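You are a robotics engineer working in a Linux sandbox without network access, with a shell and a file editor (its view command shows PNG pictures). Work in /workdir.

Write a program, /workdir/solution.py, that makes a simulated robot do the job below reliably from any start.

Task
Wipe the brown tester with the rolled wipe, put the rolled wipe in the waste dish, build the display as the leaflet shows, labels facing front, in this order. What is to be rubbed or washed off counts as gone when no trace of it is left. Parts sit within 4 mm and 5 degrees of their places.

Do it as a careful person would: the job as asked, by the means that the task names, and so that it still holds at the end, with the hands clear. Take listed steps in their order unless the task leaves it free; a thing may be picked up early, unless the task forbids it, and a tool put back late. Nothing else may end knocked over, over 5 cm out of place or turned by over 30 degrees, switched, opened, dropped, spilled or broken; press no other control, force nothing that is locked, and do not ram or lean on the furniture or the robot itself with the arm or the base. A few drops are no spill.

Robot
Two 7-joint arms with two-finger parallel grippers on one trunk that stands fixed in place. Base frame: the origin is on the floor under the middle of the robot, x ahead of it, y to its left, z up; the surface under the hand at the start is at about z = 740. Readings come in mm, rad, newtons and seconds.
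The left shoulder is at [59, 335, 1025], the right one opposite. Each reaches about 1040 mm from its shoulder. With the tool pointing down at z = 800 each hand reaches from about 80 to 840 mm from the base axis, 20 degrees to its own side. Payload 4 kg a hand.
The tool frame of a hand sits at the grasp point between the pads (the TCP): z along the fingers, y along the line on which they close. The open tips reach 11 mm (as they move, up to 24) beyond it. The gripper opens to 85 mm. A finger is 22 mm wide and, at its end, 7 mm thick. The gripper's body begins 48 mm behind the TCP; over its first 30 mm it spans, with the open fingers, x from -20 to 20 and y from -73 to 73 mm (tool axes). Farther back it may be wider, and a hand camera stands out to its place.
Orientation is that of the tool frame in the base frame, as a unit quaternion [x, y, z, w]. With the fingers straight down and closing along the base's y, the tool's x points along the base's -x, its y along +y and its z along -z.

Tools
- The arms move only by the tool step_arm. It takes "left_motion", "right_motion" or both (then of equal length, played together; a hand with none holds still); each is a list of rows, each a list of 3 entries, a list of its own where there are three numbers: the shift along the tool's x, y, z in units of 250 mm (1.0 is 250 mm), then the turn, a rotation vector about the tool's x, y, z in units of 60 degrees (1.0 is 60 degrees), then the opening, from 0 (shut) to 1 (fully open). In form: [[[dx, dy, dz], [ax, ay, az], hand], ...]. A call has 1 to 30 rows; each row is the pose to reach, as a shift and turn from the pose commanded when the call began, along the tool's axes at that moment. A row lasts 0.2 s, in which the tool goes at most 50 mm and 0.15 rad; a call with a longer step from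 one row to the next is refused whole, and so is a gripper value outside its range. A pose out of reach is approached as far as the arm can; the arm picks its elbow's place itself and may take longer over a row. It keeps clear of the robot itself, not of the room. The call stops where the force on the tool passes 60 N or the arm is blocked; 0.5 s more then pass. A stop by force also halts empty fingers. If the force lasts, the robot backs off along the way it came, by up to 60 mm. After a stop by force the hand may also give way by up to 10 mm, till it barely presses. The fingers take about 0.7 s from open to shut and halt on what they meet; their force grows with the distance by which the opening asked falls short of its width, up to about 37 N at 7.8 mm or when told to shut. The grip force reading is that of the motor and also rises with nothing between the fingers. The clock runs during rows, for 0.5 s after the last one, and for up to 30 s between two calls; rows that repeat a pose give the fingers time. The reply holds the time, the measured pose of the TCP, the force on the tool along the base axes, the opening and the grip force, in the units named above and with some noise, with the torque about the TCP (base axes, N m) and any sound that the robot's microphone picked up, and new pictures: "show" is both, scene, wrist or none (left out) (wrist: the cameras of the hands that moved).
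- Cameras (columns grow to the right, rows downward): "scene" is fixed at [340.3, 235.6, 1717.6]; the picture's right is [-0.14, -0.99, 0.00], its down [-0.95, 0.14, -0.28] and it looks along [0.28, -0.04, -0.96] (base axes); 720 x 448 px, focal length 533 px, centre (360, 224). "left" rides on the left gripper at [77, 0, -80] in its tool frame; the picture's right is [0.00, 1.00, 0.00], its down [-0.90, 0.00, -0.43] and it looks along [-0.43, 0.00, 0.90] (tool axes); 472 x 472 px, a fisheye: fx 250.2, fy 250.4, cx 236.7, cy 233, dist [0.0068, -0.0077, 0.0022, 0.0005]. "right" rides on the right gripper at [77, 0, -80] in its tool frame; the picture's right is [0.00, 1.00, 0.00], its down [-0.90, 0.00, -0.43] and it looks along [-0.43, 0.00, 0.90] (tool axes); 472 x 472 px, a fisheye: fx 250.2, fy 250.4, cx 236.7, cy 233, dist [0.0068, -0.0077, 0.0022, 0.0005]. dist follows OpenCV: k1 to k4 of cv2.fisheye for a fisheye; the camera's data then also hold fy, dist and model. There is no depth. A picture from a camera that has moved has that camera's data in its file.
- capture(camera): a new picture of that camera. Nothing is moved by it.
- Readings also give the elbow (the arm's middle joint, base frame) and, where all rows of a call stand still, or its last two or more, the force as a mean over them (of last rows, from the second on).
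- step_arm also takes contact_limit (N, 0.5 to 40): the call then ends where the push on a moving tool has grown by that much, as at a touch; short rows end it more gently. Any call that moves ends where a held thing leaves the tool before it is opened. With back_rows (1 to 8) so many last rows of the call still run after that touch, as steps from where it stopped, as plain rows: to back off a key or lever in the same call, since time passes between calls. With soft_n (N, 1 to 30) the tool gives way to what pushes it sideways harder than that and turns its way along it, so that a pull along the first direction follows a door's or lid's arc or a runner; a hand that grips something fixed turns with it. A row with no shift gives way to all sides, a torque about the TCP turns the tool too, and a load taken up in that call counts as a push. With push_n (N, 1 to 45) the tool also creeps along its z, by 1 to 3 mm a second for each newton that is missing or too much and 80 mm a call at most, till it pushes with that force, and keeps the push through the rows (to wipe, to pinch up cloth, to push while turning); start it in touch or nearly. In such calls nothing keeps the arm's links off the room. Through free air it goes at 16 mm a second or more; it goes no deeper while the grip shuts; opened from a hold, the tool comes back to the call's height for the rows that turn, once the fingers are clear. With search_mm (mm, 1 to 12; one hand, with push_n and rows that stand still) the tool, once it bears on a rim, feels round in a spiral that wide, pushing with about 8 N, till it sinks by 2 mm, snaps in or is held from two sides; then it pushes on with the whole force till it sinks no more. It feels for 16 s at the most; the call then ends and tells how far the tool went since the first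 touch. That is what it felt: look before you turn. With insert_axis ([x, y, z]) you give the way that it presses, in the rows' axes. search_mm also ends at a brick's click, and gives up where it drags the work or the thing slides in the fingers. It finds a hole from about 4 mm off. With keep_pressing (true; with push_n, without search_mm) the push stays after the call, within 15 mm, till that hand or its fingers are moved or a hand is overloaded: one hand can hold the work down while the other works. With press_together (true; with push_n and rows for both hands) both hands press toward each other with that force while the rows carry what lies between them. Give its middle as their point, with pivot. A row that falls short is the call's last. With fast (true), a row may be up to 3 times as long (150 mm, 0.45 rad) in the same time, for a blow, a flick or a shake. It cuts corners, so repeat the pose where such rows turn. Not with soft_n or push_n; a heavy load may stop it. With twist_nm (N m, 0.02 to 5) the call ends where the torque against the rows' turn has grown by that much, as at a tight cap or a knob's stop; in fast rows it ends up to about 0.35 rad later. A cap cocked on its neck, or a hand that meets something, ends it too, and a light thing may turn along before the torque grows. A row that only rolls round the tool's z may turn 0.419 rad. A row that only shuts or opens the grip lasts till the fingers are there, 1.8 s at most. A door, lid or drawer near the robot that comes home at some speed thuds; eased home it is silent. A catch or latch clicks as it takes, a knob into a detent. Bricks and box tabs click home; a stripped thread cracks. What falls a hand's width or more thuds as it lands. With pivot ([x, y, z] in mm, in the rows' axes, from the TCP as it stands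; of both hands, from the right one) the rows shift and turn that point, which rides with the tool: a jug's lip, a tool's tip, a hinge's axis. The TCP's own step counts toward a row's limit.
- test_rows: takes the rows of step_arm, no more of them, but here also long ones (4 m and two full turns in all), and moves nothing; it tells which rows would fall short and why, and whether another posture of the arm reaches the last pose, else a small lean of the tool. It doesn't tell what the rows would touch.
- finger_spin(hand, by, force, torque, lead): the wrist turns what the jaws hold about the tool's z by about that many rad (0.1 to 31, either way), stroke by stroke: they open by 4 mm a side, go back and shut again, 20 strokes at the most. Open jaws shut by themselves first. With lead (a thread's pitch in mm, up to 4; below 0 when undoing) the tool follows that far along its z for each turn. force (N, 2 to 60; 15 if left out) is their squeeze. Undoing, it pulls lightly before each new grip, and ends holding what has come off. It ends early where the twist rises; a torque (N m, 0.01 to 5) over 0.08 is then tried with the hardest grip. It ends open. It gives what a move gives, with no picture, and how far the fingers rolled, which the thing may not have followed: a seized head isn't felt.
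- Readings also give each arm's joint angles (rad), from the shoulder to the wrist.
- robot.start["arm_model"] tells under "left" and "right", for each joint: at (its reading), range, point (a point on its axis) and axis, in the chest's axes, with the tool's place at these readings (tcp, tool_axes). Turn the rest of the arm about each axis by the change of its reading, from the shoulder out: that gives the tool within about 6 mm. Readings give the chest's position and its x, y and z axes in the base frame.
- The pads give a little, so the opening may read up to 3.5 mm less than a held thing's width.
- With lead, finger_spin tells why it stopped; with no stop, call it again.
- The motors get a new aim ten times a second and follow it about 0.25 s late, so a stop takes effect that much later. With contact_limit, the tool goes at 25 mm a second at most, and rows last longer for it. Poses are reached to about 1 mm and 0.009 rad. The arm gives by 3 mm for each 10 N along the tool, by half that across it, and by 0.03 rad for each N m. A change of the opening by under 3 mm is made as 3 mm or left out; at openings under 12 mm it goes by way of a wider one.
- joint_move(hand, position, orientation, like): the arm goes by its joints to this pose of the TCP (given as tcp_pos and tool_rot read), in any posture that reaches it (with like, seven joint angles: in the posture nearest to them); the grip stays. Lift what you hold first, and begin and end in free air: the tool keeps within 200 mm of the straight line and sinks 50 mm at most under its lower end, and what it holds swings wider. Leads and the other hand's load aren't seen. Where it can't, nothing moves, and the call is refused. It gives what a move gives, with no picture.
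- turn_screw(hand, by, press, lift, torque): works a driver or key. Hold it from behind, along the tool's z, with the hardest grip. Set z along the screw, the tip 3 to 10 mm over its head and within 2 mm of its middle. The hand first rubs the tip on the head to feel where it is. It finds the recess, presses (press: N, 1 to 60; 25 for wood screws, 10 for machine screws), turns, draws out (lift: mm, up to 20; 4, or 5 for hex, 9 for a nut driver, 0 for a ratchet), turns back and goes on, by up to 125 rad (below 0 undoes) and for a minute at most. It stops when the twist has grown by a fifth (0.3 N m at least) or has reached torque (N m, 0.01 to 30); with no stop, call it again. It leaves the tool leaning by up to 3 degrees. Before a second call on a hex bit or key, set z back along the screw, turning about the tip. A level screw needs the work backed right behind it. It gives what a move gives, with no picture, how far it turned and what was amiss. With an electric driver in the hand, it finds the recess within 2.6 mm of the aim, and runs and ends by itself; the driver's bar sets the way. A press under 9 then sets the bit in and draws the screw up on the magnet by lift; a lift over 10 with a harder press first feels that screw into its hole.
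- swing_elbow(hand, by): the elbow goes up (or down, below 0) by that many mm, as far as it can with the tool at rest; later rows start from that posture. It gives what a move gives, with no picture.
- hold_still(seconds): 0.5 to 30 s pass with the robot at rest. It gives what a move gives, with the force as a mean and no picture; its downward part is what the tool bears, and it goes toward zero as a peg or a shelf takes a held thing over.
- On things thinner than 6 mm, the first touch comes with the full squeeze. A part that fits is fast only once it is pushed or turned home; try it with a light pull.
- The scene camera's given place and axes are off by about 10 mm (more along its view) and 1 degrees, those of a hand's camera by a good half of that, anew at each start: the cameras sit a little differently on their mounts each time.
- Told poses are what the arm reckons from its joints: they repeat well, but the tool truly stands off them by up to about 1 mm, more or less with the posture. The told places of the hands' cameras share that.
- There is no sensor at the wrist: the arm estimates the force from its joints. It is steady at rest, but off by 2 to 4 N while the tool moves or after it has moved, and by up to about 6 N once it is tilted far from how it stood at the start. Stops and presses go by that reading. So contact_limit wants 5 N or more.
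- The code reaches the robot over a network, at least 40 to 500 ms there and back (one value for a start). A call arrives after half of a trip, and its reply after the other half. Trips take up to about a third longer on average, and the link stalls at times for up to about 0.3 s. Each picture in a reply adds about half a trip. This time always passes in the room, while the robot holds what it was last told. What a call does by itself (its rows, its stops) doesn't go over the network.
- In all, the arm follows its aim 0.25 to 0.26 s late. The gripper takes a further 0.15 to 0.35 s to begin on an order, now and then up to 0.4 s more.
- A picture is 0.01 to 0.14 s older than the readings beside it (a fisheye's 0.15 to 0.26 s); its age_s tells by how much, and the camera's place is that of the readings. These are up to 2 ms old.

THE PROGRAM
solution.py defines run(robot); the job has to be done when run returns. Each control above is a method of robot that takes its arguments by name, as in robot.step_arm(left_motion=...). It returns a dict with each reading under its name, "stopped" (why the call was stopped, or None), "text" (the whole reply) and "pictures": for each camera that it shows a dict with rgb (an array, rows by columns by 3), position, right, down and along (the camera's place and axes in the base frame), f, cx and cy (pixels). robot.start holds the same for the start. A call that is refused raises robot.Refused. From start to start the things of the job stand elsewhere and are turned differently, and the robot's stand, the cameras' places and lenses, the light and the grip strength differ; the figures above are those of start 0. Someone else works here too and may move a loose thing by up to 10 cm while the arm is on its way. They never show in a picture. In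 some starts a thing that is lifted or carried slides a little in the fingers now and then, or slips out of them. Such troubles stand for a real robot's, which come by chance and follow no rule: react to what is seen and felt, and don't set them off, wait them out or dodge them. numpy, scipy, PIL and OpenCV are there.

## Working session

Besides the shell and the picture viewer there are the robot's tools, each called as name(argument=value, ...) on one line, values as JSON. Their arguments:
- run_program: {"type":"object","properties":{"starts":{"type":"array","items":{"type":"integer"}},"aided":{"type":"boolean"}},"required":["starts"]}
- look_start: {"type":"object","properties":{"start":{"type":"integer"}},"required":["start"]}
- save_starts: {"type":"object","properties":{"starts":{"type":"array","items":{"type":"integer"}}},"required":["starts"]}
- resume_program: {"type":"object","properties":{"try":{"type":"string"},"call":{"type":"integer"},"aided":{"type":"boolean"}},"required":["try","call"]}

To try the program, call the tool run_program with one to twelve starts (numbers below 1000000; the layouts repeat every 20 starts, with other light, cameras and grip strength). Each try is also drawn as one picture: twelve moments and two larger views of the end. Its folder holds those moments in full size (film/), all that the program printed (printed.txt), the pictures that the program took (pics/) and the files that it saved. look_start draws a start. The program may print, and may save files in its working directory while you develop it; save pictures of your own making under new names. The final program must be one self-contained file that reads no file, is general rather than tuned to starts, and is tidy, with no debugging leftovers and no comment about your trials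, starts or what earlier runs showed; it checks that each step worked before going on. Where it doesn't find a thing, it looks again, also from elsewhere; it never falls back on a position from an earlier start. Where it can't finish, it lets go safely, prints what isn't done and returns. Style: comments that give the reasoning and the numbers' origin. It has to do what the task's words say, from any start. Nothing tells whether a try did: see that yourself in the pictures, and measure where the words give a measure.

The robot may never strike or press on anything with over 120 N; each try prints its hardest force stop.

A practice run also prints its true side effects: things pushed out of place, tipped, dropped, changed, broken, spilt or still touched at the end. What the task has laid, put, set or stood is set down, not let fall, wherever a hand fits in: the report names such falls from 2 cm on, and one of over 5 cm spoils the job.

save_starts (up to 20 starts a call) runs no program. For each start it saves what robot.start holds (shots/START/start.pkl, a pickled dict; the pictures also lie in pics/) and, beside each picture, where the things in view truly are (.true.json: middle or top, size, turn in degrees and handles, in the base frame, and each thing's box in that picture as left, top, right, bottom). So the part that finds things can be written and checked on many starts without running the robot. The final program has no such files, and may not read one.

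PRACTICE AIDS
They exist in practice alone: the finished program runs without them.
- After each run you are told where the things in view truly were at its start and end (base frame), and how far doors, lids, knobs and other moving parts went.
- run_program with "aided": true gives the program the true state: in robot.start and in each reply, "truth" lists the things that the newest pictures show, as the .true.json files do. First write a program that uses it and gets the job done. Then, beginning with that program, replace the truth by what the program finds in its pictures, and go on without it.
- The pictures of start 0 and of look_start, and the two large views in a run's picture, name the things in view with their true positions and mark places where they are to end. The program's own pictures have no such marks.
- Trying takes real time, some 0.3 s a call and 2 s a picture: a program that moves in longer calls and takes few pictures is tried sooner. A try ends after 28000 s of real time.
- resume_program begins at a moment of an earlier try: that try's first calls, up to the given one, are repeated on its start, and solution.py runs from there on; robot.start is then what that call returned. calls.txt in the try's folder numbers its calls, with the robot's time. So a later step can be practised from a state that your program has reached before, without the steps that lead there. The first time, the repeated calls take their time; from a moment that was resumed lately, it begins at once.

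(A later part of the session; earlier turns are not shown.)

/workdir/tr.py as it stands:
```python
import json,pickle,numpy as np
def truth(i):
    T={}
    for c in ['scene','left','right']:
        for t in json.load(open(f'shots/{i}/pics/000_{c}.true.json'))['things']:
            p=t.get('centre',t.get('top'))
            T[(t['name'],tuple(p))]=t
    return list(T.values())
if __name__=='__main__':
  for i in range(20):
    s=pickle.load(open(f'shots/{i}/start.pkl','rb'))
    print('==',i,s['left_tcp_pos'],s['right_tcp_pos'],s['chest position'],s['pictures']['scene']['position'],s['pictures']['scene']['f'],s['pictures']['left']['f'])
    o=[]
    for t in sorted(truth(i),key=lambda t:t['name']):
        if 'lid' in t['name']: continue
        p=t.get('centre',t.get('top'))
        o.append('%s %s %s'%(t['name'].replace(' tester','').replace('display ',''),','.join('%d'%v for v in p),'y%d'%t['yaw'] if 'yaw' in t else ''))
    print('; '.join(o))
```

```bash
cd /workdir; cat src/f_job*
```

```text
# ---------------------------------------------------------------------------
# Picking and placing.
# ---------------------------------------------------------------------------

PINCH = np.array([0, 0, 12.0])  # the middle of the pads, in tool axes
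FINGERTIP = np.array([-11, 0, 24.0])  # the corner of the shut fingers that faces away from the camera
EDGE_ON = (0.3, 2, 0.3, 2, 0.1, 2)  # seen from the hand above it, a plate shows only how it stands sideways
STRIP_X = 510  # between the table's edge and the base


class Grip:
    """The tool's pose in a thing's axes, the width gripped and the opening to come in with."""

    def __init__(self, point, yaw, tilt, width, play, cost=0, on_tool=PINCH):
        R = turn(Z, yaw) @ DOWN @ turn(Y, tilt)
        self.pose, self.width, self.opening = Pose(point - R @ on_tool, R), width, width + play
        self.cost = cost + (tilt / 35) ** 2


def side_grip(shape, yaw, tilt):
    """Across a tester's middle. It leaves the lid free, and can stand a lying tester up."""
    return Grip(68 * Z, yaw, tilt, 2 * shape.halves(72)[0], 20)


def grips_for(shape):
    """Plates are taken by their faces, testers from above, and the wipe by a pinch of its top."""
    tilts = (0, 12, -12, 24, -24, 36, -36)
    if shape is WIPE:
        return [Grip(np.array([x, 0, 7]), yaw, tilt, 3, 35, on_tool=FINGERTIP)
                for x, yaw in ((-10, 0), (10, 180)) for tilt in (30, 42, 54)]
    if isinstance(shape, Plate):
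        spots = {CHEEK: [(28, 99)], HEADER: [(x, 97) for x in (0, 25, -25, 50, -50)],
                 RAIL: [(x, 31) for x in (0, 25, -25)]}[shape]
        return [Grip(np.array([x, 0, z]), yaw, tilt, shape.thickness, 9.5, (x / 60) ** 2)
                for x, z in spots for yaw in (0, 180) for tilt in tilts]
    z = {TALL: 131, SHORT: 95}[shape]  # where the sides are parallel
    width, depth = 2 * np.array(shape.halves(z))
    return ([Grip(z * Z, yaw, tilt, *((width, 16, 0) if yaw % 180 else (depth, 18, 0.3)))
             for yaw in (0, 90, 180, 270) for tilt in tilts]
            + [side_grip(shape, yaw, tilt) for yaw in (90, 270) for tilt in (45, -45, 58, -58)])


class Builder(Finder):
    """Carries things from where they are to where they belong."""

    def __init__(self, robot):
        super().__init__(robot)
        self.doubts = []  # what was done but didn't pass its check

    def insist(self, step, *arguments):
        """Runs a step, and again after whatever went wrong in it has been looked into."""
        trouble = None
        for _ in range(8):
            try:
                if trouble:
                    self.recover(trouble)
                return step(*arguments)
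            except (Trouble, self.robot.Refused) as new_trouble:
                trouble = new_trouble
        raise Trouble(str(trouble))

    def recover(self, trouble):
        """Gets the hands out of contact, and finds what has gone missing."""
        if isinstance(trouble, Dropped):
            thing = trouble.thing
            thing.pose, thing.views = standing(*thing.pose.p[:2], TRAY, thing.pose.yaw), []
        for arm in self.arms:
            if not arm.load and arm.gap < 5:
                self.set_opening(arm, 30)
            gaps = self.gaps(arm, [arm.aim, arm.aim + 40 * Z])
            if gaps[0] < min(gaps[1], 12):
                self.lift(arm, 40)
        if isinstance(trouble, Moved):
            self.find_again(trouble.thing)

    def grip_costs(self, arm, thing, seat, grips):
        """How awkward each grip is with the thing at that seat; infinite where it won't do."""
        tools = [seat.pose * grip.pose for grip in grips]
        hovering = [seat.pose * Pose(seat.hover) * grip.pose for grip in grips]
        costs = np.maximum(arm.strain(tools), arm.strain(hovering)) + [grip.cost / 2 for grip in grips]
        solids = [(Pose(), self.room), *self.solids(skip=[thing, arm.load, self.other(arm).load])]
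        for k in np.isfinite(costs).nonzero()[0]:
            hand = [(Pose(), hand_boxes(grips[k].opening) + WRIST_BOXES)]
            gap = clearance([tools[k], tools[k] + 25 * Z], hand, solids, 14).min()
            costs[k] += 3 * (1 - gap / 14) ** 2 if gap > 1.5 else np.inf
        return costs

    def stops(self, thing):
        """Free places to stand a tester: the strip of table before the base, and the testers' first places."""
        middle = self.things["base"].pose.p[1]
        points = [(STRIP_X, middle + shift, TABLE) for shift in (0, 70, -70)] + self.homes
        poses = [standing(*point, yaw) for point in points for yaw in range(0, 360, 30)]
        gaps = clearance(poses, [(Pose(), thing.shape.boxes)], self.solids(skip=[thing]))
        return [Seat(pose) for pose, gap in zip(poses, gaps) if gap > 10]

    def plan(self, thing, seats):
        """The arm, the grip and the seat for the next carry of a thing toward one of some seats.

        Where no grip serves at both ends, a tester is first stood elsewhere to be gripped anew.
        """
        grips = grips_for(thing.shape)
        arms = [arm for arm in self.arms if not arm.load]

        def costs_at(seat):
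            return np.array([self.grip_costs(arm, thing, seat, grips) for arm in arms])

        here, there = costs_at(Seat(thing.pose)), [costs_at(seat) for seat in seats]
        options = [((here + costs).min() + np.linalg.norm(seat.pose.p - thing.pose.p) / 500, here + costs, seat)
                   for costs, seat in zip(there, seats)]
        if isinstance(thing.shape, Oval) and min(option[0] for option in options) > 4:
            for stop in self.stops(thing):
                between = costs_at(stop)
                options.append(((here + between).min() + (between + np.min(there, 0)).min() + 3, here + between, stop))
        cost, costs, seat = min(options, key=lambda option: option[0])
        if np.isinf(cost):
            raise Trouble(f"no grip takes the {thing.name} to its place")
        arm, grip = np.unravel_index(costs.argmin(), costs.shape)
        return arms[arm], grips[grip], seat

    def grasp(self, arm, thing, grip):
        """Looks from above and again before the fingers shut, in case the thing was moved."""
        arm.opening = grip.opening
        self.travel(arm, arm.within_reach(thing.pose * grip.pose + 60 * Z))
        for lowered in (False, True):
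            if lowered and self.move(arm, thing.pose * grip.pose, 20, contact_limit=12):
                raise Moved(thing)
            if isinstance(thing.shape, Plate):
                thing.views = []
            if not self.refit(thing, [self.snap(arm)], EDGE_ON if isinstance(thing.shape, Plate) else None):
                raise Moved(thing)
        self.settle(arm, thing.pose * grip.pose)
        self.set_opening(arm, 0)
        if not max(grip.width - 4.5, grip.width / 2) < arm.gap < grip.width + 3:  # the pads give by up to 3.5 mm
            self.set_opening(arm, grip.opening)
            raise Moved(thing)
        arm.load, arm.hold, arm.grip = thing, grip.pose.inverse(), grip

    def pick(self, arm, thing, grip, rise=22):
        self.park(self.other(arm))
        self.grasp(arm, thing, grip)
        way = thing.pose.R[:, 2] if isinstance(thing.shape, Plate) else Z  # a plate leans in its holder
        self.move(arm, arm.within_reach(arm.aim + rise * way), rise / 2.5)

    def release(self, arm):
        arm.load = None
        self.set_opening(arm, arm.grip.opening)
        self.lift(arm, 60)

    def anchored(self, view):
        """The view, shifted by the mm or so that it takes to agree with the base's known place."""
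        base = self.things["base"]
        fit = Fit(BASE, base.pose, [view], (2, 2, 1, 0.2, 0.2, 0.2), self.solids(skip=[base]))
        if fit.count > 80 and fit.support > 0.32:
            view.told = base.pose * fit.pose.inverse() * view.told
        elif fit.count > 200 and fit.support < base.least_support:
            raise Moved(base)
        return view

    def side_view(self, arm, thing):
        """A plate is seen by its face, a tester from the front; both from a little to the arm's own side."""
        if isinstance(thing.shape, Oval):
            return self.look(arm, thing, thing.pose.at(thing.shape.skin[::6, ::12].reshape(-1, 3)),
                             180 - 45 * arm.side, 30, 270)
        normal = thing.pose.R[:, 1] * -np.sign(thing.pose.R[:, 1] @ (1, -arm.side, 0))
        swing, elevation = (20, 35) if thing.shape is CHEEK else (-20, 22)
        return self.look(arm, thing, thing.pose.at(thing.shape.edges[0]), azimuth(normal) + swing * arm.side, elevation, 260)

    def refit_from_two_sides(self, arm, thing, spread):
        """Refits a thing that is in or under a hand on a picture of each hand, if the other one gets there."""
        views = []
        with contextlib.suppress(NoWay):
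            views.append(self.side_view(self.other(arm), thing))
        thing.views = []
        return self.refit(thing, [self.anchored(view) for view in [*views, self.snap(arm)]], spread)

    def slack(self, arm):
        """The spread of a load's pose: it can slide and turn between the pads."""
        closing = np.abs(arm.hold.R[1])  # in the load's axes
        return (*(4 - 3.3 * closing), *(0.3 + 4 * closing + 2.2 * Z * isinstance(arm.load.shape, Oval)))

    def place(self, arm, seat):
        """Measures how the load sits in the fingers and lowers it into its seat by touch."""
        thing = arm.load

        def tool(shift):
            return seat.pose * Pose(shift) * arm.hold.inverse()

        for x, y in ((0, 0), (0, 0), (0, 1), (0, -1), (1.5, 0), (-1.5, 0), (0, 2), (0, -2)):
            self.travel(arm, arm.within_reach(tool(seat.hover)))
            if not self.refit_from_two_sides(arm, thing, self.slack(arm)):
                thing.least_support *= 0.8
                raise Trouble(f"the {thing.name} is not seen well in the fingers")
            arm.hold = arm.pose.inverse() * thing.pose
            self.settle(arm, tool((x, y, seat.entry + 4)), 10)
            self.move(arm, tool((x, y, -8)), 8, contact_limit=8)
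            if thing.pose.p[2] < seat.pose.p[2] + 3.5:
                thing.spread = SLOTTED if isinstance(thing.shape, Plate) else STANDING
                return self.release(arm)
            self.move(arm, tool((x, y, seat.entry + 4)), 10)
        raise Trouble(f"the {thing.name} won't go in")

    def carry(self, thing, seats):
        """Brings a thing to one of some seats and returns that seat. It is looked at once it stands."""
        for _ in range(3):
            arm = next((arm for arm in self.arms if arm.load is thing), None)
            if not arm:
                arm, grip, seat = self.plan(thing, seats)
                self.pick(arm, thing, grip)
            else:
                choices = seats + (self.stops(thing) if isinstance(thing.shape, Oval) else [])
                seat = min(choices, key=lambda seat: 20 * (seat not in seats)
                           + self.grip_costs(arm, thing, seat, [arm.grip])[0])
            self.place(arm, seat)
            if not self.refit_from_two_sides(arm, thing, (3, 3, 3, 3, 3, 3) if seat.entry else STANDING):
                raise Moved(thing)
            if seat in seats:
                return seat
        raise Trouble(f"the {thing.name} doesn't get to its place")

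    def is_seated(self, thing, share=1):
        """Whether a part is within that share of the task's 4 mm and 5 degrees of its place."""
        goal, middle = self.things["base"].pose * SEATS[thing.name].pose, np.mean(thing.shape.boxes, (0, 1))
        return (np.linalg.norm(thing.pose.at(middle) - goal.at(middle)) < 4 * share
                and np.degrees(np.linalg.norm(goal.offset(thing.pose)[3:])) < 5 * share)

    def install(self, name):
        """Brings a part to its place in the display, and sets it again if it doesn't sit well."""
        thing, base = self.things[name], self.things["base"]
        for share in (0.85, 1, 1):
            if name in MARKS and thing not in (self.left.load, self.right.load):
                if thing.pose.tilt > 45:
                    self.carry(thing, self.stops(thing))
                self.settle_label(thing)
            self.carry(thing, [SEATS[name].on(base.pose)])
            base.least_support = 0  # from now on the parts hide and shade too much of it to tell that it has moved
            if self.is_seated(thing, share):
                return
        self.doubts.append(f"the {name} may not sit in its place")

    def review(self):
        """A last look at the whole display, from both sides."""
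        parts, views = [self.things[name] for name in SEATS], []
        points = np.array([part.pose.at(np.mean(part.shape.boxes, (0, 1))) for part in parts])
        for arm in self.arms:
            self.park(self.other(arm))
            views += [self.anchored(self.look(arm, None, points, 180 - swing * arm.side, elevation, 300))
                      for swing, elevation in ((50, 35), (15, 50))]
        for part in parts:
            part.views = []
            if not self.refit(part, views, (3, 3, 3, 3, 3, 3)) or not self.is_seated(part, 1.2):
                self.doubts.append(f"the {part.name} may not sit in its place")

    def let_go(self):
        """Sets down whatever is held and takes the hands away."""
        for arm in self.arms:
            with contextlib.suppress(Trouble, self.robot.Refused):
                if arm.load and isinstance(arm.load.shape, Oval):
                    self.carry(arm.load, self.stops(arm.load))
            with contextlib.suppress(Trouble, self.robot.Refused):
                if arm.load:
                    self.move(arm, arm.aim + (TABLE - arm.load.pose.p[2]) * Z, contact_limit=8)
                    self.release(arm)
        for arm in self.arms:
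            with contextlib.suppress(Trouble, self.robot.Refused):
                self.park(arm)
```

```bash
cd /workdir; cat src/g_wipe* src/h_run* src/y_fake.txt src/z_debug.py
```

```text
# ---------------------------------------------------------------------------
# Wiping. The right hand holds the brown tester, the left one the wipe.
# ---------------------------------------------------------------------------

# The tool in the axes of the spot that it rubs (z into the surface). It leans by 30 degrees,
# so that the corner of the fingertips, which the wipe covers, follows the tester's curves.
RUBBING = Pose(-turn(Y, 30) @ FINGERTIP, turn(Y, 30))
LID_GRIPS = [side_grip(SHORT, yaw, 78) for yaw in (90, 270)]  # nearly level, so the camera is clear of the left hand
CAP_GRIPS = [Grip(104 * Z, yaw, 0, 53.5, 20) for yaw in (90, 270)]  # high up, to leave the sides free
SPINS = (-90, 0, 90, 180)  # narrow and wide sides in turn, within the last joint's range


class Station:
    """A place on the strip of table to wipe at. The left hand works from the side of `bearing`."""

    def __init__(self, y, bearing):
        self.upright = standing(STRIP_X - 3, y, TABLE, bearing - 90)
        self.seats = [Seat(self.upright * standing(0, 0, 0, yaw)) for yaw in (0, 180)]
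        # Leaning by 50 degrees toward the right hand, the tester offers its side to the left one.
        self.lean = self.upright.R @ turn(X, 50) @ turn(Z, -12)
        self.inward = self.lean @ turn(X, 90)
        self.waiting = self.on_lid(self.upright, -70) + 170 * Y
        self.watching = Pose(self.upright.p + 13 * Z, self.inward) * Pose((-100, 55, -90))

    @staticmethod
    def on_lid(tester, depth, across=0):
        """The left tool, leaning toward its own side, with its fingertips `depth` under the lid's top."""
        return Pose(tester.at((across, 0, SHORT.height - depth)), turn(Z, -90) @ DOWN) * RUBBING

    def holder(self, spin, hold):
        """The right tool, spun about its axis, such that the edge of the tester's foot is 1 mm over the table.

        Pressed on, the tester would swing between the fingers; the table stops that.
        """
        R = self.lean @ turn(Z, spin + 90) @ DOWN
        foot = self.upright.p + (1 - (SHORT.skin @ (R @ hold.R)[2]).min()) * Z
        return Pose(foot - R @ hold.p, R)

    def on_side(self, tester, z, depth):
        """The left tool, with its fingertips `depth` under the tester's skin at height z."""
        inward = self.inward[:, 2]
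        radius = (SHORT.surface(max(z, 4), np.arange(0, 360, 5)) @ (inward @ tester.R)).max()
        return Pose(tester.at((0, 0, z)) + (depth - radius) * inward, self.inward) * RUBBING


class Wiper(Builder):
    """Wipes the brown tester's lid and its four sides, and throws the wipe away."""

    station = None

    def station_cost(self, station):
        """Both arms work most easily near y = 120; what counts more is room for the hands and the tester."""
        hold = CAP_GRIPS[0].pose.inverse()
        holders = [station.holder(spin, hold) for spin in range(0, 360, 45)]
        rubbers = [station.on_side(holders[0] * hold, z, 0) for z in (0, 95)]
        solids = self.solids(skip=[self.things["brown"], self.left.load])
        gaps = [clearance(poses, body, solids) for poses, body in (
            ([station.upright * LID_GRIPS[0].pose, *holders], [(Pose(), hand_boxes(70) + WRIST_BOXES)]),
            ([station.waiting, station.watching, *rubbers], [(Pose(), hand_boxes(4) + WRIST_BOXES)]),
            ([station.upright], [(Pose(), SHORT.boxes)]))]
        return abs(station.upright.p[1] - 120) / 50 + (np.maximum(1 - np.concatenate(gaps) / 25, 0) ** 2).sum() * 4

    def stand_at_station(self):
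        """Brings the brown tester to a station unless it stands at one."""
        brown = self.things["brown"]
        if self.station and brown not in (self.left.load, self.right.load):
            if any((np.abs(seat.pose.offset(brown.pose)) < (6, 6, 3, 0.1, 0.1, 0.15)).all() for seat in self.station.seats):
                return
        middle = self.things["base"].pose.p[1]
        self.station = min((Station(middle + shift, bearing) for shift in range(-100, 101, 20) for bearing in (52, 45, 59)),
                           key=self.station_cost)
        if brown.pose.tilt < 45 and brown not in (self.left.load, self.right.load):
            self.settle_label(brown)
        self.carry(brown, self.station.seats)

    def take_wipe(self):
        wipe, grips = self.things["wipe"], grips_for(WIPE)
        if not self.left.load:
            costs = self.grip_costs(self.left, wipe, Seat(wipe.pose), grips)
            if np.isinf(costs.min()):
                raise Trouble("the left hand can't get at the wipe")
            self.pick(self.left, wipe, grips[costs.argmin()], 60)
            self.left.hold = grips[0].pose.inverse()  # it is limp, and hangs alike from every pinch

    def hover(self, grips):
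        """Brings the right hand over the tester, for that grip which has the camera toward the left hand."""
        brown = self.things["brown"]
        grip = max(grips, key=lambda grip: (brown.pose * grip.pose).R[:, 0] @ self.station.upright.R[:, 1])
        tool, self.right.opening = brown.pose * grip.pose + 60 * Z, grip.opening
        self.lean_into(self.right, tool, tool.p)
        return grip

    def hold_tester(self, grips):
        """With the wipe in the left hand, the right one takes hold of the tester at its station."""
        self.stand_at_station()
        self.take_wipe()
        self.travel(self.left, self.station.waiting)
        self.grasp(self.right, self.things["brown"], self.hover(grips))

    def touch(self, tool_at):
        """The depth at which the wipe bears on the tester; `tool_at` gives the left tool for a depth."""
        for _ in range(2):
            self.move(self.left, tool_at(-10), 15)
            touched = self.move(self.left, tool_at(7), 2, contact_limit=7)
            depth = (self.left.pose.at(FINGERTIP) - tool_at(0).at(FINGERTIP)) @ (tool_at(1).p - tool_at(0).p)
            if touched and depth > -6:
                return depth
        raise Trouble("the wipe doesn't meet the tester where it should")

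    def lid_view(self):
        self.hover(CAP_GRIPS)
        return self.snap(self.right)

    def wipe_lid(self):
        left, brown = self.left, self.things["brown"]
        self.stand_at_station()
        if not left.load:
            self.park(left)
            self.lid_view()
        self.hold_tester(LID_GRIPS)
        above = Station.on_lid(brown.pose, -50)
        self.move(left, above)
        depth = self.touch(lambda depth: Station.on_lid(brown.pose, depth)) + 0.5
        # The arm lags by a row, so each end of a stroke is given twice.
        strokes = [Station.on_lid(brown.pose, depth, across) for across in (20, 20, -20, -20) * 6 + (0,)]
        self.play({left: strokes + chain([strokes[-1], above, self.station.waiting])})
        self.release(self.right)
        self.lid_view()

    def watch(self):
        """A picture of the side that is up; it also tells how the tester now sits in the fingers."""
        brown = self.things["brown"]
        view = self.snap(self.left)
        brown.views = []
        if not self.refit(brown, [view], self.slack(self.right)):
            brown.least_support *= 0.8
            raise Trouble("the brown tester is not seen well in the fingers")
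        self.right.hold = self.right.pose.inverse() * brown.pose
        return view

    def rub_side(self, spin, press):
        """Strokes along one side, `press` mm deeper than the first touch."""
        left, right, station = self.left, self.right, self.station
        holder = station.holder(spin, right.hold)
        tester = holder * right.hold
        self.play({right: straight(right.aim, holder, 8), left: straight(left.aim, station.on_side(tester, 30, -35))})
        depth = self.touch(lambda depth: station.on_side(tester, 30, depth)) + press
        top = 86 if spin % 180 else 95  # the right hand's fingers cover the narrow sides from z = 96 on
        self.play({left: [station.on_side(tester, z, depth) for z in (0, 0, 32, 64, top, top, 64, 32) * 6]})
        if spin % 180:
            # Under the fingers there is no room for a stroke, so the tester is rolled under the wipe.
            holders = [holder * Pose(R=turn(Z, angle)) + 2 * Z for angle in (0, 0) + (15, 30, 10, -10, -30, -15, 0) * 4]
            rubbers = [station.on_side(pose * right.hold, top, depth) for pose in holders]
            self.play({right: holders, left: [station.on_side(tester, 64, depth), *rubbers[1:]]})
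        self.play({left: chain([left.aim, station.on_side(tester, 60, -35), station.watching])})
        self.lift(right, 20)

    def roll_to(self, spin, now):
        """Rolls the lifted tester from one spin to another; a row that only rolls may turn by 24 degrees."""
        angles = np.linspace(0, now - spin, abs(now - spin) // 22 + 2)
        self.play({self.right: [self.right.aim * Pose(R=turn(Z, angle)) for angle in angles[1:]]})

    def wipe_sides(self):
        left, right = self.arms
        self.hold_tester(CAP_GRIPS)
        self.lift(right, 30)
        tool = self.station.holder(0, right.hold) + 25 * Z
        self.lean_into(right, tool, (tool * right.hold).p)
        self.travel(left, self.station.watching)
        for before, spin in zip((0, *SPINS), SPINS):
            self.roll_to(spin, before)
            self.watch()
            self.rub_side(spin, 1)
            self.watch()
        self.roll_to(0, SPINS[-1])
        self.move(right, self.station.holder(0, right.hold))

    def discard_wipe(self):
        left, dish = self.left, self.things["dish"]
        self.take_wipe()
        rim_points = dish.pose.at(DISH.edges[0])
        if not self.refit(dish, [self.look(left, dish, rim_points, 180, 65, 300)]):
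            raise Moved(dish)
        seat, grips = Seat(dish.pose + 5 * Z, hover=(0, 0, 80)), grips_for(WIPE)
        tool = seat.pose * grips[self.grip_costs(left, dish, seat, grips).argmin()].pose
        self.travel(left, tool + 80 * Z)
        self.move(left, tool, 20)
        self.release(left)
        self.look(left, dish, rim_points, 180, 70, 230)

    def put_aside(self):
        """The clean tester waits on the tray, with its label to the front."""
        brown, front = self.things["brown"], self.things["base"].pose.yaw
        if self.right.load:
            self.park(self.left)
            self.lift(self.right, 25)
            self.carry(brown, [min(self.stops(brown), key=lambda stop: abs(wrap(stop.pose.yaw - front)) / 60
                                   + 2 * (stop.pose.p[2] == TABLE)
                                   + self.grip_costs(self.right, brown, stop, [self.right.grip])[0])])


def run(robot):
    job = Wiper(robot)
    steps = [("find the things", job.survey), ("wipe the brown tester's lid", job.wipe_lid),
             ("wipe the brown tester's sides", job.wipe_sides), ("put the wipe in the waste dish", job.discard_wipe),
             ("set the brown tester aside", job.put_aside),
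             *((f"set the {name} in the display", job.install, name) for name in SEATS),
             ("check the display", job.review)]
    for done, (_, *step) in enumerate(steps):
        try:
            job.insist(*step)
        except Trouble as trouble:
            print(f"Stopped: {trouble}. Not done: {'; '.join(words for words, *_ in steps[done:])}.")
            break
    job.let_go()
    for doubt in job.doubts:
        print(f"Not confirmed: {doubt}.")
def _fake_take(self):
    a = self.left
    if not a.load:
        wipe, grips = self.things["wipe"], grips_for(WIPE); g = grips[self.grip_costs(a, wipe, Seat(wipe.pose), grips).argmin()]
        self.park(self.right); a.opening = g.opening; self.travel(a, a.within_reach(wipe.pose * g.pose + 60 * Z)); self.refit(wipe, [self.snap(a)])
        self.move(a, wipe.pose * g.pose, 20); self.refit(wipe, [self.snap(a)]); self.lift(a, 60); self.set_opening(a, 0)
        a.load, a.grip, a.hold = wipe, g, grips[0].pose.inverse(); g.width = -9
Wiper.take_wipe = _fake_take


# ---- development only ----
import pickle, sys, traceback
_LOG, _PICS, _S = open("log.txt", "w"), [], {"t": 0, "n": 0, "truth": {}, "job": None, "snd": set()}
np.set_printoptions(precision=1, suppress=True, linewidth=200)
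def _log(*a): print("%6.1f #%d" % (_S["t"], _S["n"]), *a, file=_LOG, flush=True)
def _stack(): return [f.name for f in traceback.extract_stack()[:-2] if "solution" in f.filename and not f.name.startswith("_") and f.name != "run"]
def _pp(p): return "(%.1f %.1f %.1f y%.1f t%.1f)" % (*p.p, p.yaw, p.tilt)
def _d(a, b): return a.offset(b) * np.array([1, 1, 1, 57.3, 57.3, 57.3])
_call0 = Mover.call
def _call(self, control, **k):
    _S["job"] = self; _S["n"] += 1
    try: r = _call0(self, control, **k)
    except Dropped as e:
        _log("DROPPED", e.thing.name, "/".join(_stack()[-4:]), [a.pose.p for a in self.arms]); raise
    except self.robot.Refused as e:
        _S["n"] -= 1; _log("REFUSED", control, e); raise
    _S["t"] = r["time"]
    odd = [l for l in r["text"].split("\n") if not l.startswith(("time", "left_", "right_", "chest", "left joints", "right joints", "picture", "truth")) and l.strip()]
    if "show" not in k:
        hs = [a for a in self.arms if f"{a.name}_motion" in k or k.get("hand") == a.name]
        _log(" ", "/".join(_stack()[-3:-1]), control if control != "step_arm" else "", {q: v for q, v in k.items() if "motion" not in q and control == "step_arm"} or "",
             *["%s%d %s o%.1f F%s q%s" % (a.name[0].upper(), len(k.get(f"{a.name}_motion", [])), a.pose.p, a.gap, a.force, a.joints) for a in hs], " | ".join(o[:260] for o in odd))
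    tr = r.get("truth"); tr = tr.get("things", []) if isinstance(tr, dict) else tr or []
    _S["last_truth"] = tr
    for t in tr:
        if "centre" in t and "lid" not in t["name"] and "board" not in t["name"] and "cheek" not in t["name"]:
            old = _S["truth"].get(t["name"]); _S["truth"][t["name"]] = t
            if old and np.linalg.norm(np.subtract(old["centre"], t["centre"])) > 2.5 or old and abs(wrap(old.get("yaw", 0) - t.get("yaw", 0))) > 4:
                _log("    TRUTH", t["name"], old["centre"], old.get("yaw"), "->", t["centre"], t.get("yaw"), "tilt", t.get("tilt"))
    return r
Mover.call = _call
_snap0 = Finder.snap
def _snap(self, arm):
    v = _snap0(self, arm); st = _stack()
    _PICS.append(dict(v.lens, cam=arm.name, tag="/".join(st), t=_S["t"], n=_S["n"], told=(v.told.p, v.told.R), mount=(self.mounts[arm.name].p, self.mounts[arm.name].R),
                      hands=[(a.pose.p, a.pose.R, float(a.gap)) for a in (arm, self.other(arm))], things={n: (t.pose.p, t.pose.R) for n, t in self.things.items()}, truth=_S["last_truth"]))
    v.k = len(_PICS) - 1; _log("  pic", v.k, arm.name); return v
Finder.snap = _snap
_fit0 = Fit.__init__
def _fit(self, shape, guess, views, *a, **k):
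    _fit0(self, shape, guess, views, *a, **k); st = _stack()
    if st[-1] not in ("calibrate", "<listcomp>", "seek") and (st[-1] != "confirmed" or self.support > .36):
        nm = [n for n, v in globals().items() if v is shape]
        _log("  FIT", "/".join(st[-2:]), nm[0] if nm else "?", [v.k for v in views], "sup %.2f n %d" % (self.support, self.count), _pp(self.pose), "d", _d(guess, self.pose))
Fit.__init__ = _fit
def _trace(cls, name, show):
    f = getattr(cls, name)
    def _g(self, *a, **k):
        try: r = f(self, *a, **k)
        except Exception as e:
            _log("EXC in", name, type(e).__name__, e); raise
        s = show(self, r, *a, **k)
        if s: _log(name.upper(), s)
        return r
    setattr(cls, name, _g)
_trace(Finder, "survey", lambda s, r: "bias %s " % s.right.bias + " ".join(n + _pp(t.pose) for n, t in s.things.items()))
_trace(Finder, "seek", lambda s, r, *a, **k: " ".join(_pp(t.pose) for t in r) or "nothing")
_trace(Finder, "find_again", lambda s, r, t: t.name + _pp(t.pose))
_trace(Finder, "read_label", lambda s, r, t, v: "%s %.2f yaw %.0f" % (t.name, t.facing, t.pose.yaw))
_trace(Builder, "plan", lambda s, r, t, g, *a, **k: "%s %s tilt %.0f width %.0f -> %s" % (t.name, r[0].name, 180 - r[1].pose.tilt, r[1].width, _pp(r[2].pose)))
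_trace(Builder, "refit_from_two_sides", lambda s, r, a, t, sp: "GAUGE %s slide %s" % (t.name, _d(a.grip.pose, t.pose.inverse() * a.pose)) if a.load else None)
_trace(Builder, "is_seated", lambda s, r, t, *_: "INSPECT %s %s off %s" % (t.name, r, _d(s.things["base"].pose * SEATS[t.name].pose, t.pose)))
_trace(Builder, "install", lambda s, r, n, *a: n + " done")
_trace(Wiper, "touch", lambda s, r, *a: "depth %.1f" % r)
_trace(Wiper, "watch", lambda s, r: "GAUGE pic %d slide %s" % (r.k, _d(s.right.grip.pose, s.right.hold.inverse())))
_trace(Wiper, "stand_at_station", lambda s, r: _pp(s.station.upright))
for _n in ("wipe_lid", "wipe_sides", "discard_wipe", "put_aside", "review", "recover"): _trace(Wiper, _n, lambda *a, **k: "done")
_run0 = run
def run(robot):
    try: _run0(robot)
    except Exception:
        traceback.print_exc(file=_LOG); print(traceback.format_exc()[-90:])
    finally:
        _log("END"); pickle.dump(_PICS, open("pics.pkl", "wb"))
```

```bash
cd /workdir; ls runs | tail -10; ls runs/021_start39; grep -n "discard_wipe" runs/021_start39/log.txt | cut -c1-330 | head -30
```

```text
020_start5
020_start9
021_start11
021_start20
021_start22
021_start25
021_start27
021_start33
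021_start36
021_start39
calls.txt
film
film.png
log.txt
pics
pics.pkl
printed.txt
solution.py
327: 462.3 #198   FIT discard_wipe/refit DISH [49] sup 0.68 n 76 (514.7 295.0 747.5 y-97.0 t0.0) d [-1.3  2.3 -0.  -0.   0.   0.6]
328: 462.3 #198   FIT discard_wipe/refit DISH [9, 10, 11, 12, 13, 14, 15, 16, 17, 49] sup 0.65 n 503 (512.1 294.2 747.3 y-97.7 t0.1) d [-0.2 -0.1 -0.2  0.   0.  -0.1]
329: 467.2 #199   discard_wipe/travel   L21 [514.  306.8 865.3] o0.0 F[-2.8  0.5  1.7] q[-0.9  1.4 -1.6  1.6  0.9  1.3  1.1] 
330: 469.0 #200   discard_wipe/move   L6 [514.2 306.2 785.5] o0.0 F[-3.6  2.5  3.2] q[-0.9  1.5 -1.5  1.7  1.   1.2  1.1] 
```

```bash
cd /workdir; cat dev.py; cat dryw.py; cat t32.py
```

```text
import sys,pickle,json,glob,time
src=''.join(open(f).read() for f in sorted(glob.glob('/workdir/src/[a-h]_*.py')))
exec(src)
from mos import mos
from geo import gam
np.set_printoptions(precision=2,suppress=True,linewidth=170)
def load(path,opening=85):
    mounts={'left':Pose(),'right':Pose()}; V=[]
    for p in pickle.load(open(path,'rb')):
        t=Pose(*p['tcp']); v=View(p['cam'],p,[(t,hand_boxes(p.get('opening',opening)))],mounts); v.tag=p['tag']; v.tcp=t; V.append(v)
    return V,mounts
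def draw(v,items,scale=2,solids=(),crop=None):
    im=cv2.resize(gam(np.ascontiguousarray(v.lens['rgb'][...,::-1])),None,fx=scale,fy=scale,interpolation=cv2.INTER_CUBIC); al=[]
    for sh,pose in items:
        P=pose.at(sh.outline(pose.local(v.camera.p))[0]); ok=v.sees(P,[*solids,(pose,sh.hiders)])
        for u,o in zip(v.project(P),ok):
            if o: cv2.circle(im,tuple(int(a) for a in ((u+.5)*scale-.5)*16),int(16*.8),(255,0,255) ,-1,cv2.LINE_AA,4); al.append(u)
    if crop:
        c=((np.min(al,0)+np.max(al,0))/2*scale).astype(int) if al else np.array([236*scale]*2); im=cv2.copyMakeBorder(im,crop,crop,crop,crop,0)[c[1]:c[1]+2*crop,c[0]:c[0]+2*crop]
    return np.ascontiguousarray(im[::-1,::-1])
import re
BY={1:120,2:20,3:20,4:20,5:220,6:20,7:20,8:20,9:120,10:120}
def refine_shape(build,P,free,groups,spread,windows=(4,3,2,1.5,1,1,1),verbose=True,reg=.05):
    # groups: list of [pose, views, solids]
    P=dict(P)
    for window in windows:
        sh=build(P); alt=[build({**P,k:P[k]+1e-3}) for k in free]; H=np.eye(len(free))*reg; g=np.zeros(len(free)); sup=[]
        for G in groups:
            f=Fit(sh,G[0],G[1],spread,G[2],windows=(window,window)); pose=f.pose; sup.append(f.support); G[3:]=[pose]
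            if spread[0]>5: G[0]=pose
            Js=[];Jp=[];o=[];c=[]
            for v in G[1]:
                eye=pose.local(v.camera.p); pts=sh.outline(eye)[0]; seen=v.sees(pose.at(pts),[*G[2],(pose,sh.hiders)])
                if not seen.any(): continue
                off,cr,sl=measure(sh,pose,v,G[2],window)
                D=[]
                for a in alt:
                    q=a.outline(eye)[0]; D.append((q-pts)[seen]/1e-3 if q.shape==pts.shape else 0*pts[seen])
                D=np.array(D); D[np.abs(D)>20]=0
                Js.append(np.einsum('kni,ni->nk',D,sl[:,:3])); Jp.append(sl); o.append(off); c.append(cr)
            if not o: continue
            Js,Jp,o,c=map(np.concatenate,(Js,Jp,o,c)); w=c/(1+(2*o/window)**2)/window**2
            A=Jp.T@(Jp*w[:,None])+np.diag(np.r_[spread[:3],np.radians(spread[3:])]**-2.); B=Jp.T@(Js*w[:,None])
            H+=Js.T@(Js*w[:,None])-B.T@np.linalg.solve(A,B); g+=Js.T@(w*o)
        d=np.linalg.solve(H,g)
        for k,x in zip(free,d): P[k]+=float(np.clip(x,-3,3))
        if verbose: print(window,'support %.3f'%np.mean(sup),'step %.2f'%np.abs(d).max())
    print({k:round(P[k],2) for k in free}); print('sd',np.sqrt(np.diag(np.linalg.inv(H))))
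    return P
from tr import truth
BY[1]=170
def calibrated(i,run='016'):
    V,M=load(f'runs/{run}_start{i}/pics.pkl'); f=f'v/mount{run}_{i}.pkl'
    import os
    if not os.path.exists(f):
        pickle.dump({h:(lambda m:(m[0].p,m[0].R,m[1].p))(calibrate([v for v in V if v.hand==h],standing(625,BY[i%20],740,-90))) for h in M},open(f,'wb'))
    for h,m in pickle.load(open(f,'rb')).items():
        M[h]=Pose(*m[:2])
        for v in V:
            if v.hand==h: v.told=v.told+(np.array([625,BY[i%20],740])-m[2])
    return V
def things(i):
    o={}
    for t in truth(i):
        if 'centre' not in t or 'lid' in t['name']: continue
        n=t['name'].split()[-1 if 'tester' not in t['name'] and 'header' not in t['name'] else 0]
        if n=='wipe':
            c=np.array(t['own_corners']); o[n]=standing(*t['centre'][:2],748,azimuth(c[1]+c[2]-c[0]-c[3])); continue
        if n in o: n+='2'
        o[n]=standing(*t['centre'][:2],t['foot_top_z'][0],t['yaw'])
    return o
def rect(v,pose,xr,zr,res=4,plane='xz',at=0):
    a=np.arange(xr[0],xr[1],1/res)[None,:,None]; b=np.arange(zr[1],zr[0],-1/res)[:,None,None]
    P={'xz':a*X+b*Z+at*Y,'xy':a*X+b*Y+at*Z,'yz':a*Y+b*Z+at*X}[plane]
    return gam(cv2.remap(np.ascontiguousarray(v.lens['rgb'][...,::-1]),v.project(pose.at(P)).astype(np.float32),None,cv2.INTER_CUBIC))
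from geo import grid
SHAPES=lambda n: {'base':BASE,'header':HEADER,'rail':RAIL,'dish':DISH,'wipe':WIPE}.get(n) or (CHEEK if 'cheek' in n else TALL if n in TINTS[TALL] else SHORT)
def pics(run):
    V=[]; P=pickle.load(open(f'runs/{run}/pics.pkl','rb')); last={p['cam']:Pose(*p['mount']) for p in P}
    for k,p in enumerate(P):
        (a,b)=p['hands']; v=View(p['cam'],p,[(Pose(*a[:2]),hand_boxes(a[2])),(Pose(*b[:2]),hand_boxes(b[2])+WRIST_BOXES)],last)
        v.told=Pose(*p['told']); v.tag=p['tag']; v.k=k; v.tcp=Pose(*a[:2]); v.things={n:Pose(*q) for n,q in p['things'].items()}; v.truth=p['truth']; V.append(v)
    return V
def solids_of(v,skip=()): return [(p,SHAPES(n).boxes) for n,p in v.things.items() if n not in skip]
def anchor(v):
    b=v.things['base']; f=Fit(BASE,b,[v],(2,2,1,.2,.2,.2),solids_of(v,['base'])); v.told=b*f.pose.inverse()*v.told; return f
def ruler(im,xr,zr,res,step=10):
    im=np.ascontiguousarray(im)
    for x in range(int(np.ceil(xr[0]/step))*step,int(xr[1]),step):
        u=int((x-xr[0])*res); cv2.line(im,(u,0),(u,6),(0,255,255),1); cv2.putText(im,str(x),(u-8,16),0,.33,(0,255,255),1)
        for z in range(int(np.ceil(zr[0]/step))*step,int(zr[1]),step): cv2.circle(im,(u,int((zr[1]-z)*res)),1,(255,0,255),-1)
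    for z in range(int(np.ceil(zr[0]/step))*step,int(zr[1]),step): cv2.putText(im,str(z),(0,int((zr[1]-z)*res)+3),0,.33,(0,255,255),1)
    return im
from dry import *
from t32 import why
for i in map(int,sys.argv[1:]):
    t=time.time(); r,j=setup(i,Wiper); ro=j.route
    def route(arm,goal):
        try: return ro(arm,goal)
        except NoWay:
            print('  noway',arm.name,[f.name for f in __import__('traceback').extract_stack()[-5:-1]],why(j,arm,[arm.aim,goal]),arm.strain([arm.aim,goal])); raise
    j.route=route; pk=j.pick
    def pick(arm,thing,g,*a):
        if thing.name=='wipe': j.log.append('%s%d/%.1f'%(thing.name[:2],180.5-g.pose.tilt,j.grip_costs(arm,thing,Seat(thing.pose),[g])[0]))
        pk(arm,thing,g,*a)
    j.pick=pick; pl=j.play; worst={}
    def play(paths,**k):
        st=[f.name for f in __import__('traceback').extract_stack()[-4:-1]]
        for arm,rows in paths.items():
            g=clearance(rows,[(Pose(),hand_boxes(arm.gap if arm.load else arm.opening)+WRIST_BOXES)],[(Pose(),ROOM)]+j.solids(skip=[j.things['brown'],j.things['wipe'],j.things['dish']])).min()
            if g<8: worst[arm.name[0]+':'+st[1]]=int(g)
        return pl(paths,**k)
    j.play=play
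    try:
        j.wipe_lid(); j.log.append('[y%d b%d c%.1f]'%(j.station.upright.p[1],j.station.upright.yaw+90.5,j.station_cost(j.station))); j.wipe_sides(); j.discard_wipe(); j.put_aside(); b=j.things['brown'].pose; j.log.append('z%d y%d'%(b.p[2],b.yaw))
    except Trouble as e: print('  TROUBLE',e)
    print(i,' '.join(j.log),'| t %d cloth %d cpu %d'%(r.st['time'],r.cloth,time.time()-t),worst)
from dry import *
def why(j,arm,poses):
    out=[]
    for p in poses:
        g={n:clearance([p],arm.body(),[(t.pose,t.shape.boxes)])[0] for n,t in j.things.items() if t is not arm.load}
        g['room']=clearance([p],arm.body(),[(Pose(),j.room)])[0]; g['other']=clearance([p],arm.body(),j.other(arm).solids())[0]
        n=min(g,key=g.get); out.append('%s%d'%(n[:3],g[n]))
    return ' '.join(out)
if __name__=='__main__':
  for i in map(int,sys.argv[1:]):
    r,j=setup(i,Builder); ro=j.route
    def route(arm,goal):
        try: return ro(arm,goal)
        except NoWay:
            print('ends',why(j,arm,[arm.aim,goal]),arm.strain([arm.aim,goal]),arm.postures([arm.aim,goal]))
            for k,rows in enumerate(routes(arm,arm.aim,goal)):
                if k%14==0: print(k,int(max(r.p[2] for r in rows)),why(j,arm,rows[::2]),arm.strain(rows,True).max())
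            raise
    j.route=route
    try:
        for n in SEATS: j.install(n)
    except Trouble as e: print('  TROUBLE',e)
```

```bash
cd /workdir; sed -n 322,350p runs/021_start39/log.txt | cut -c1-300
```

```text
 458.1 #196   wipe_sides/move   R2 [458.3 -16.7 824.9] o54.4 F[-0.8  0.3 -0.4] q[-0.4  1.9 -1.8  2.3  2.3  1.3 -1. ] 
 458.1 #196     TRUTH brown tester [488.0, 24.0, 810.0] -39.0 -> [484.0, 23.0, 786.0] -39.0 tilt 50
 458.1 #196 WIPE_SIDES done
 461.5 #197   look/travel   L14 [375.6 293.7 979.6] o0.0 F[-1.9 -2.2  0.5] q[-1.1  0.3 -1.5  2.   0.4  1.  -0.6] 
 462.3 #198   pic 49 left
 462.3 #198   FIT discard_wipe/refit DISH [49] sup 0.68 n 76 (514.7 295.0 747.5 y-97.0 t0.0) d [-1.3  2.3 -0.  -0.   0.   0.6]
 462.3 #198   FIT discard_wipe/refit DISH [9, 10, 11, 12, 13, 14, 15, 16, 17, 49] sup 0.65 n 503 (512.1 294.2 747.3 y-97.7 t0.1) d [-0.2 -0.1 -0.2  0.   0.  -0.1]
 467.2 #199   discard_wipe/travel   L21 [514.  306.8 865.3] o0.0 F[-2.8  0.5  1.7] q[-0.9  1.4 -1.6  1.6  0.9  1.3  1.1] 
 469.0 #200   discard_wipe/move   L6 [514.2 306.2 785.5] o0.0 F[-3.6  2.5  3.2] q[-0.9  1.5 -1.5  1.7  1.   1.2  1.1] 
 470.4 #201   release/set_opening   L1 [514.  306.3 785.3] o37.2 F[-3.8  2.7  3. ] q[-0.9  1.5 -1.5  1.7  1.   1.2  1.1] 
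 471.9 #202   release/lift   L5 [513.9 306.6 845.5] o37.2 F[-1.8  3.8 -0.9] q[-0.9  1.4 -1.6  1.6  0.9  1.3  1.1] 
 471.9 #202     TRUTH waste dish [512.0, 294.0, 762.0] -97.0 -> [513.0, 295.0, 822.0] -97.0 tilt 0
 474.8 #203   look/travel   L11 [490.4 360.9 921.1] o37.2 F[-1.1  1.7 -0.4] q[-1.   1.  -1.7  2.   1.2  1.3  1.1] 
 474.8 #203     TRUTH waste dish [513.0, 295.0, 822.0] -97.0 -> [497.0, 362.0, 896.0] -112.0 tilt 39
 475.6 #204   pic 50 left
 475.6 #204 DISCARD_WIPE done
 481.2 #205   park/travel   L25 [458.4 487.8 991.7] o37.2 F[-0.8  0.1 -0.7] q[-1.1  0.6 -1.2  1.7  0.6  1.2 -0.9] 
 481.2 #205     TRUTH waste dish [497.0, 361.0, 896.0] -112.0 -> [459.0, 487.0, 966.0] 44.0 tilt 28
 483.4 #206   park/travel   L8 [ 449.8  520.5 1009.5] o37.2 F[-3.8 -0.4  1.1] q[-1.1  0.5 -1.   1.6  0.4  1.3 -1.4] 
 483.4 #206     TRUTH waste dish [459.0, 487.0, 966.0] 44.0 -> [450.0, 520.0, 984.0] 86.0 tilt 30
 484.4 #207   put_aside/lift   R2 [458.4 -16.4 848.9] o54.4 F[-1.5 -1.2 -2.9] q[-0.4  1.8 -1.9  2.3  2.2  1.4 -1. ] 
 484.4 #207     TRUTH brown tester [484.0, 22.0, 786.0] -39.0 -> [484.0, 23.0, 810.0] -39.0 tilt 50
 484.4 #207 EXC in put_aside NoWay the right arm has no free way to [ 595. -183.  878.]
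 484.4 #207 RECOVER done
 485.6 #208   put_aside/lift   R2 [459.5 -15.5 874.7] o54.4 F[-2.  -1.4 -3.7] q[-0.4  1.7 -1.9  2.3  2.1  1.4 -1.1] 
 485.6 #208     TRUTH brown tester [484.0, 23.0, 810.0] -39.0 -> [485.0, 24.0, 836.0] -39.0 tilt 50
 485.6 #208 EXC in put_aside NoWay the right arm has no free way to [ 595. -183.  878.]
 485.6 #208 RECOVER done
 486.8 #209   put_aside/lift   R2 [458.8 -15.6 899.6] o54.4 F[-1.9 -0.9 -2.2] q[-0.4  1.7 -2.   2.3  2.1  1.4 -1.1] 
```

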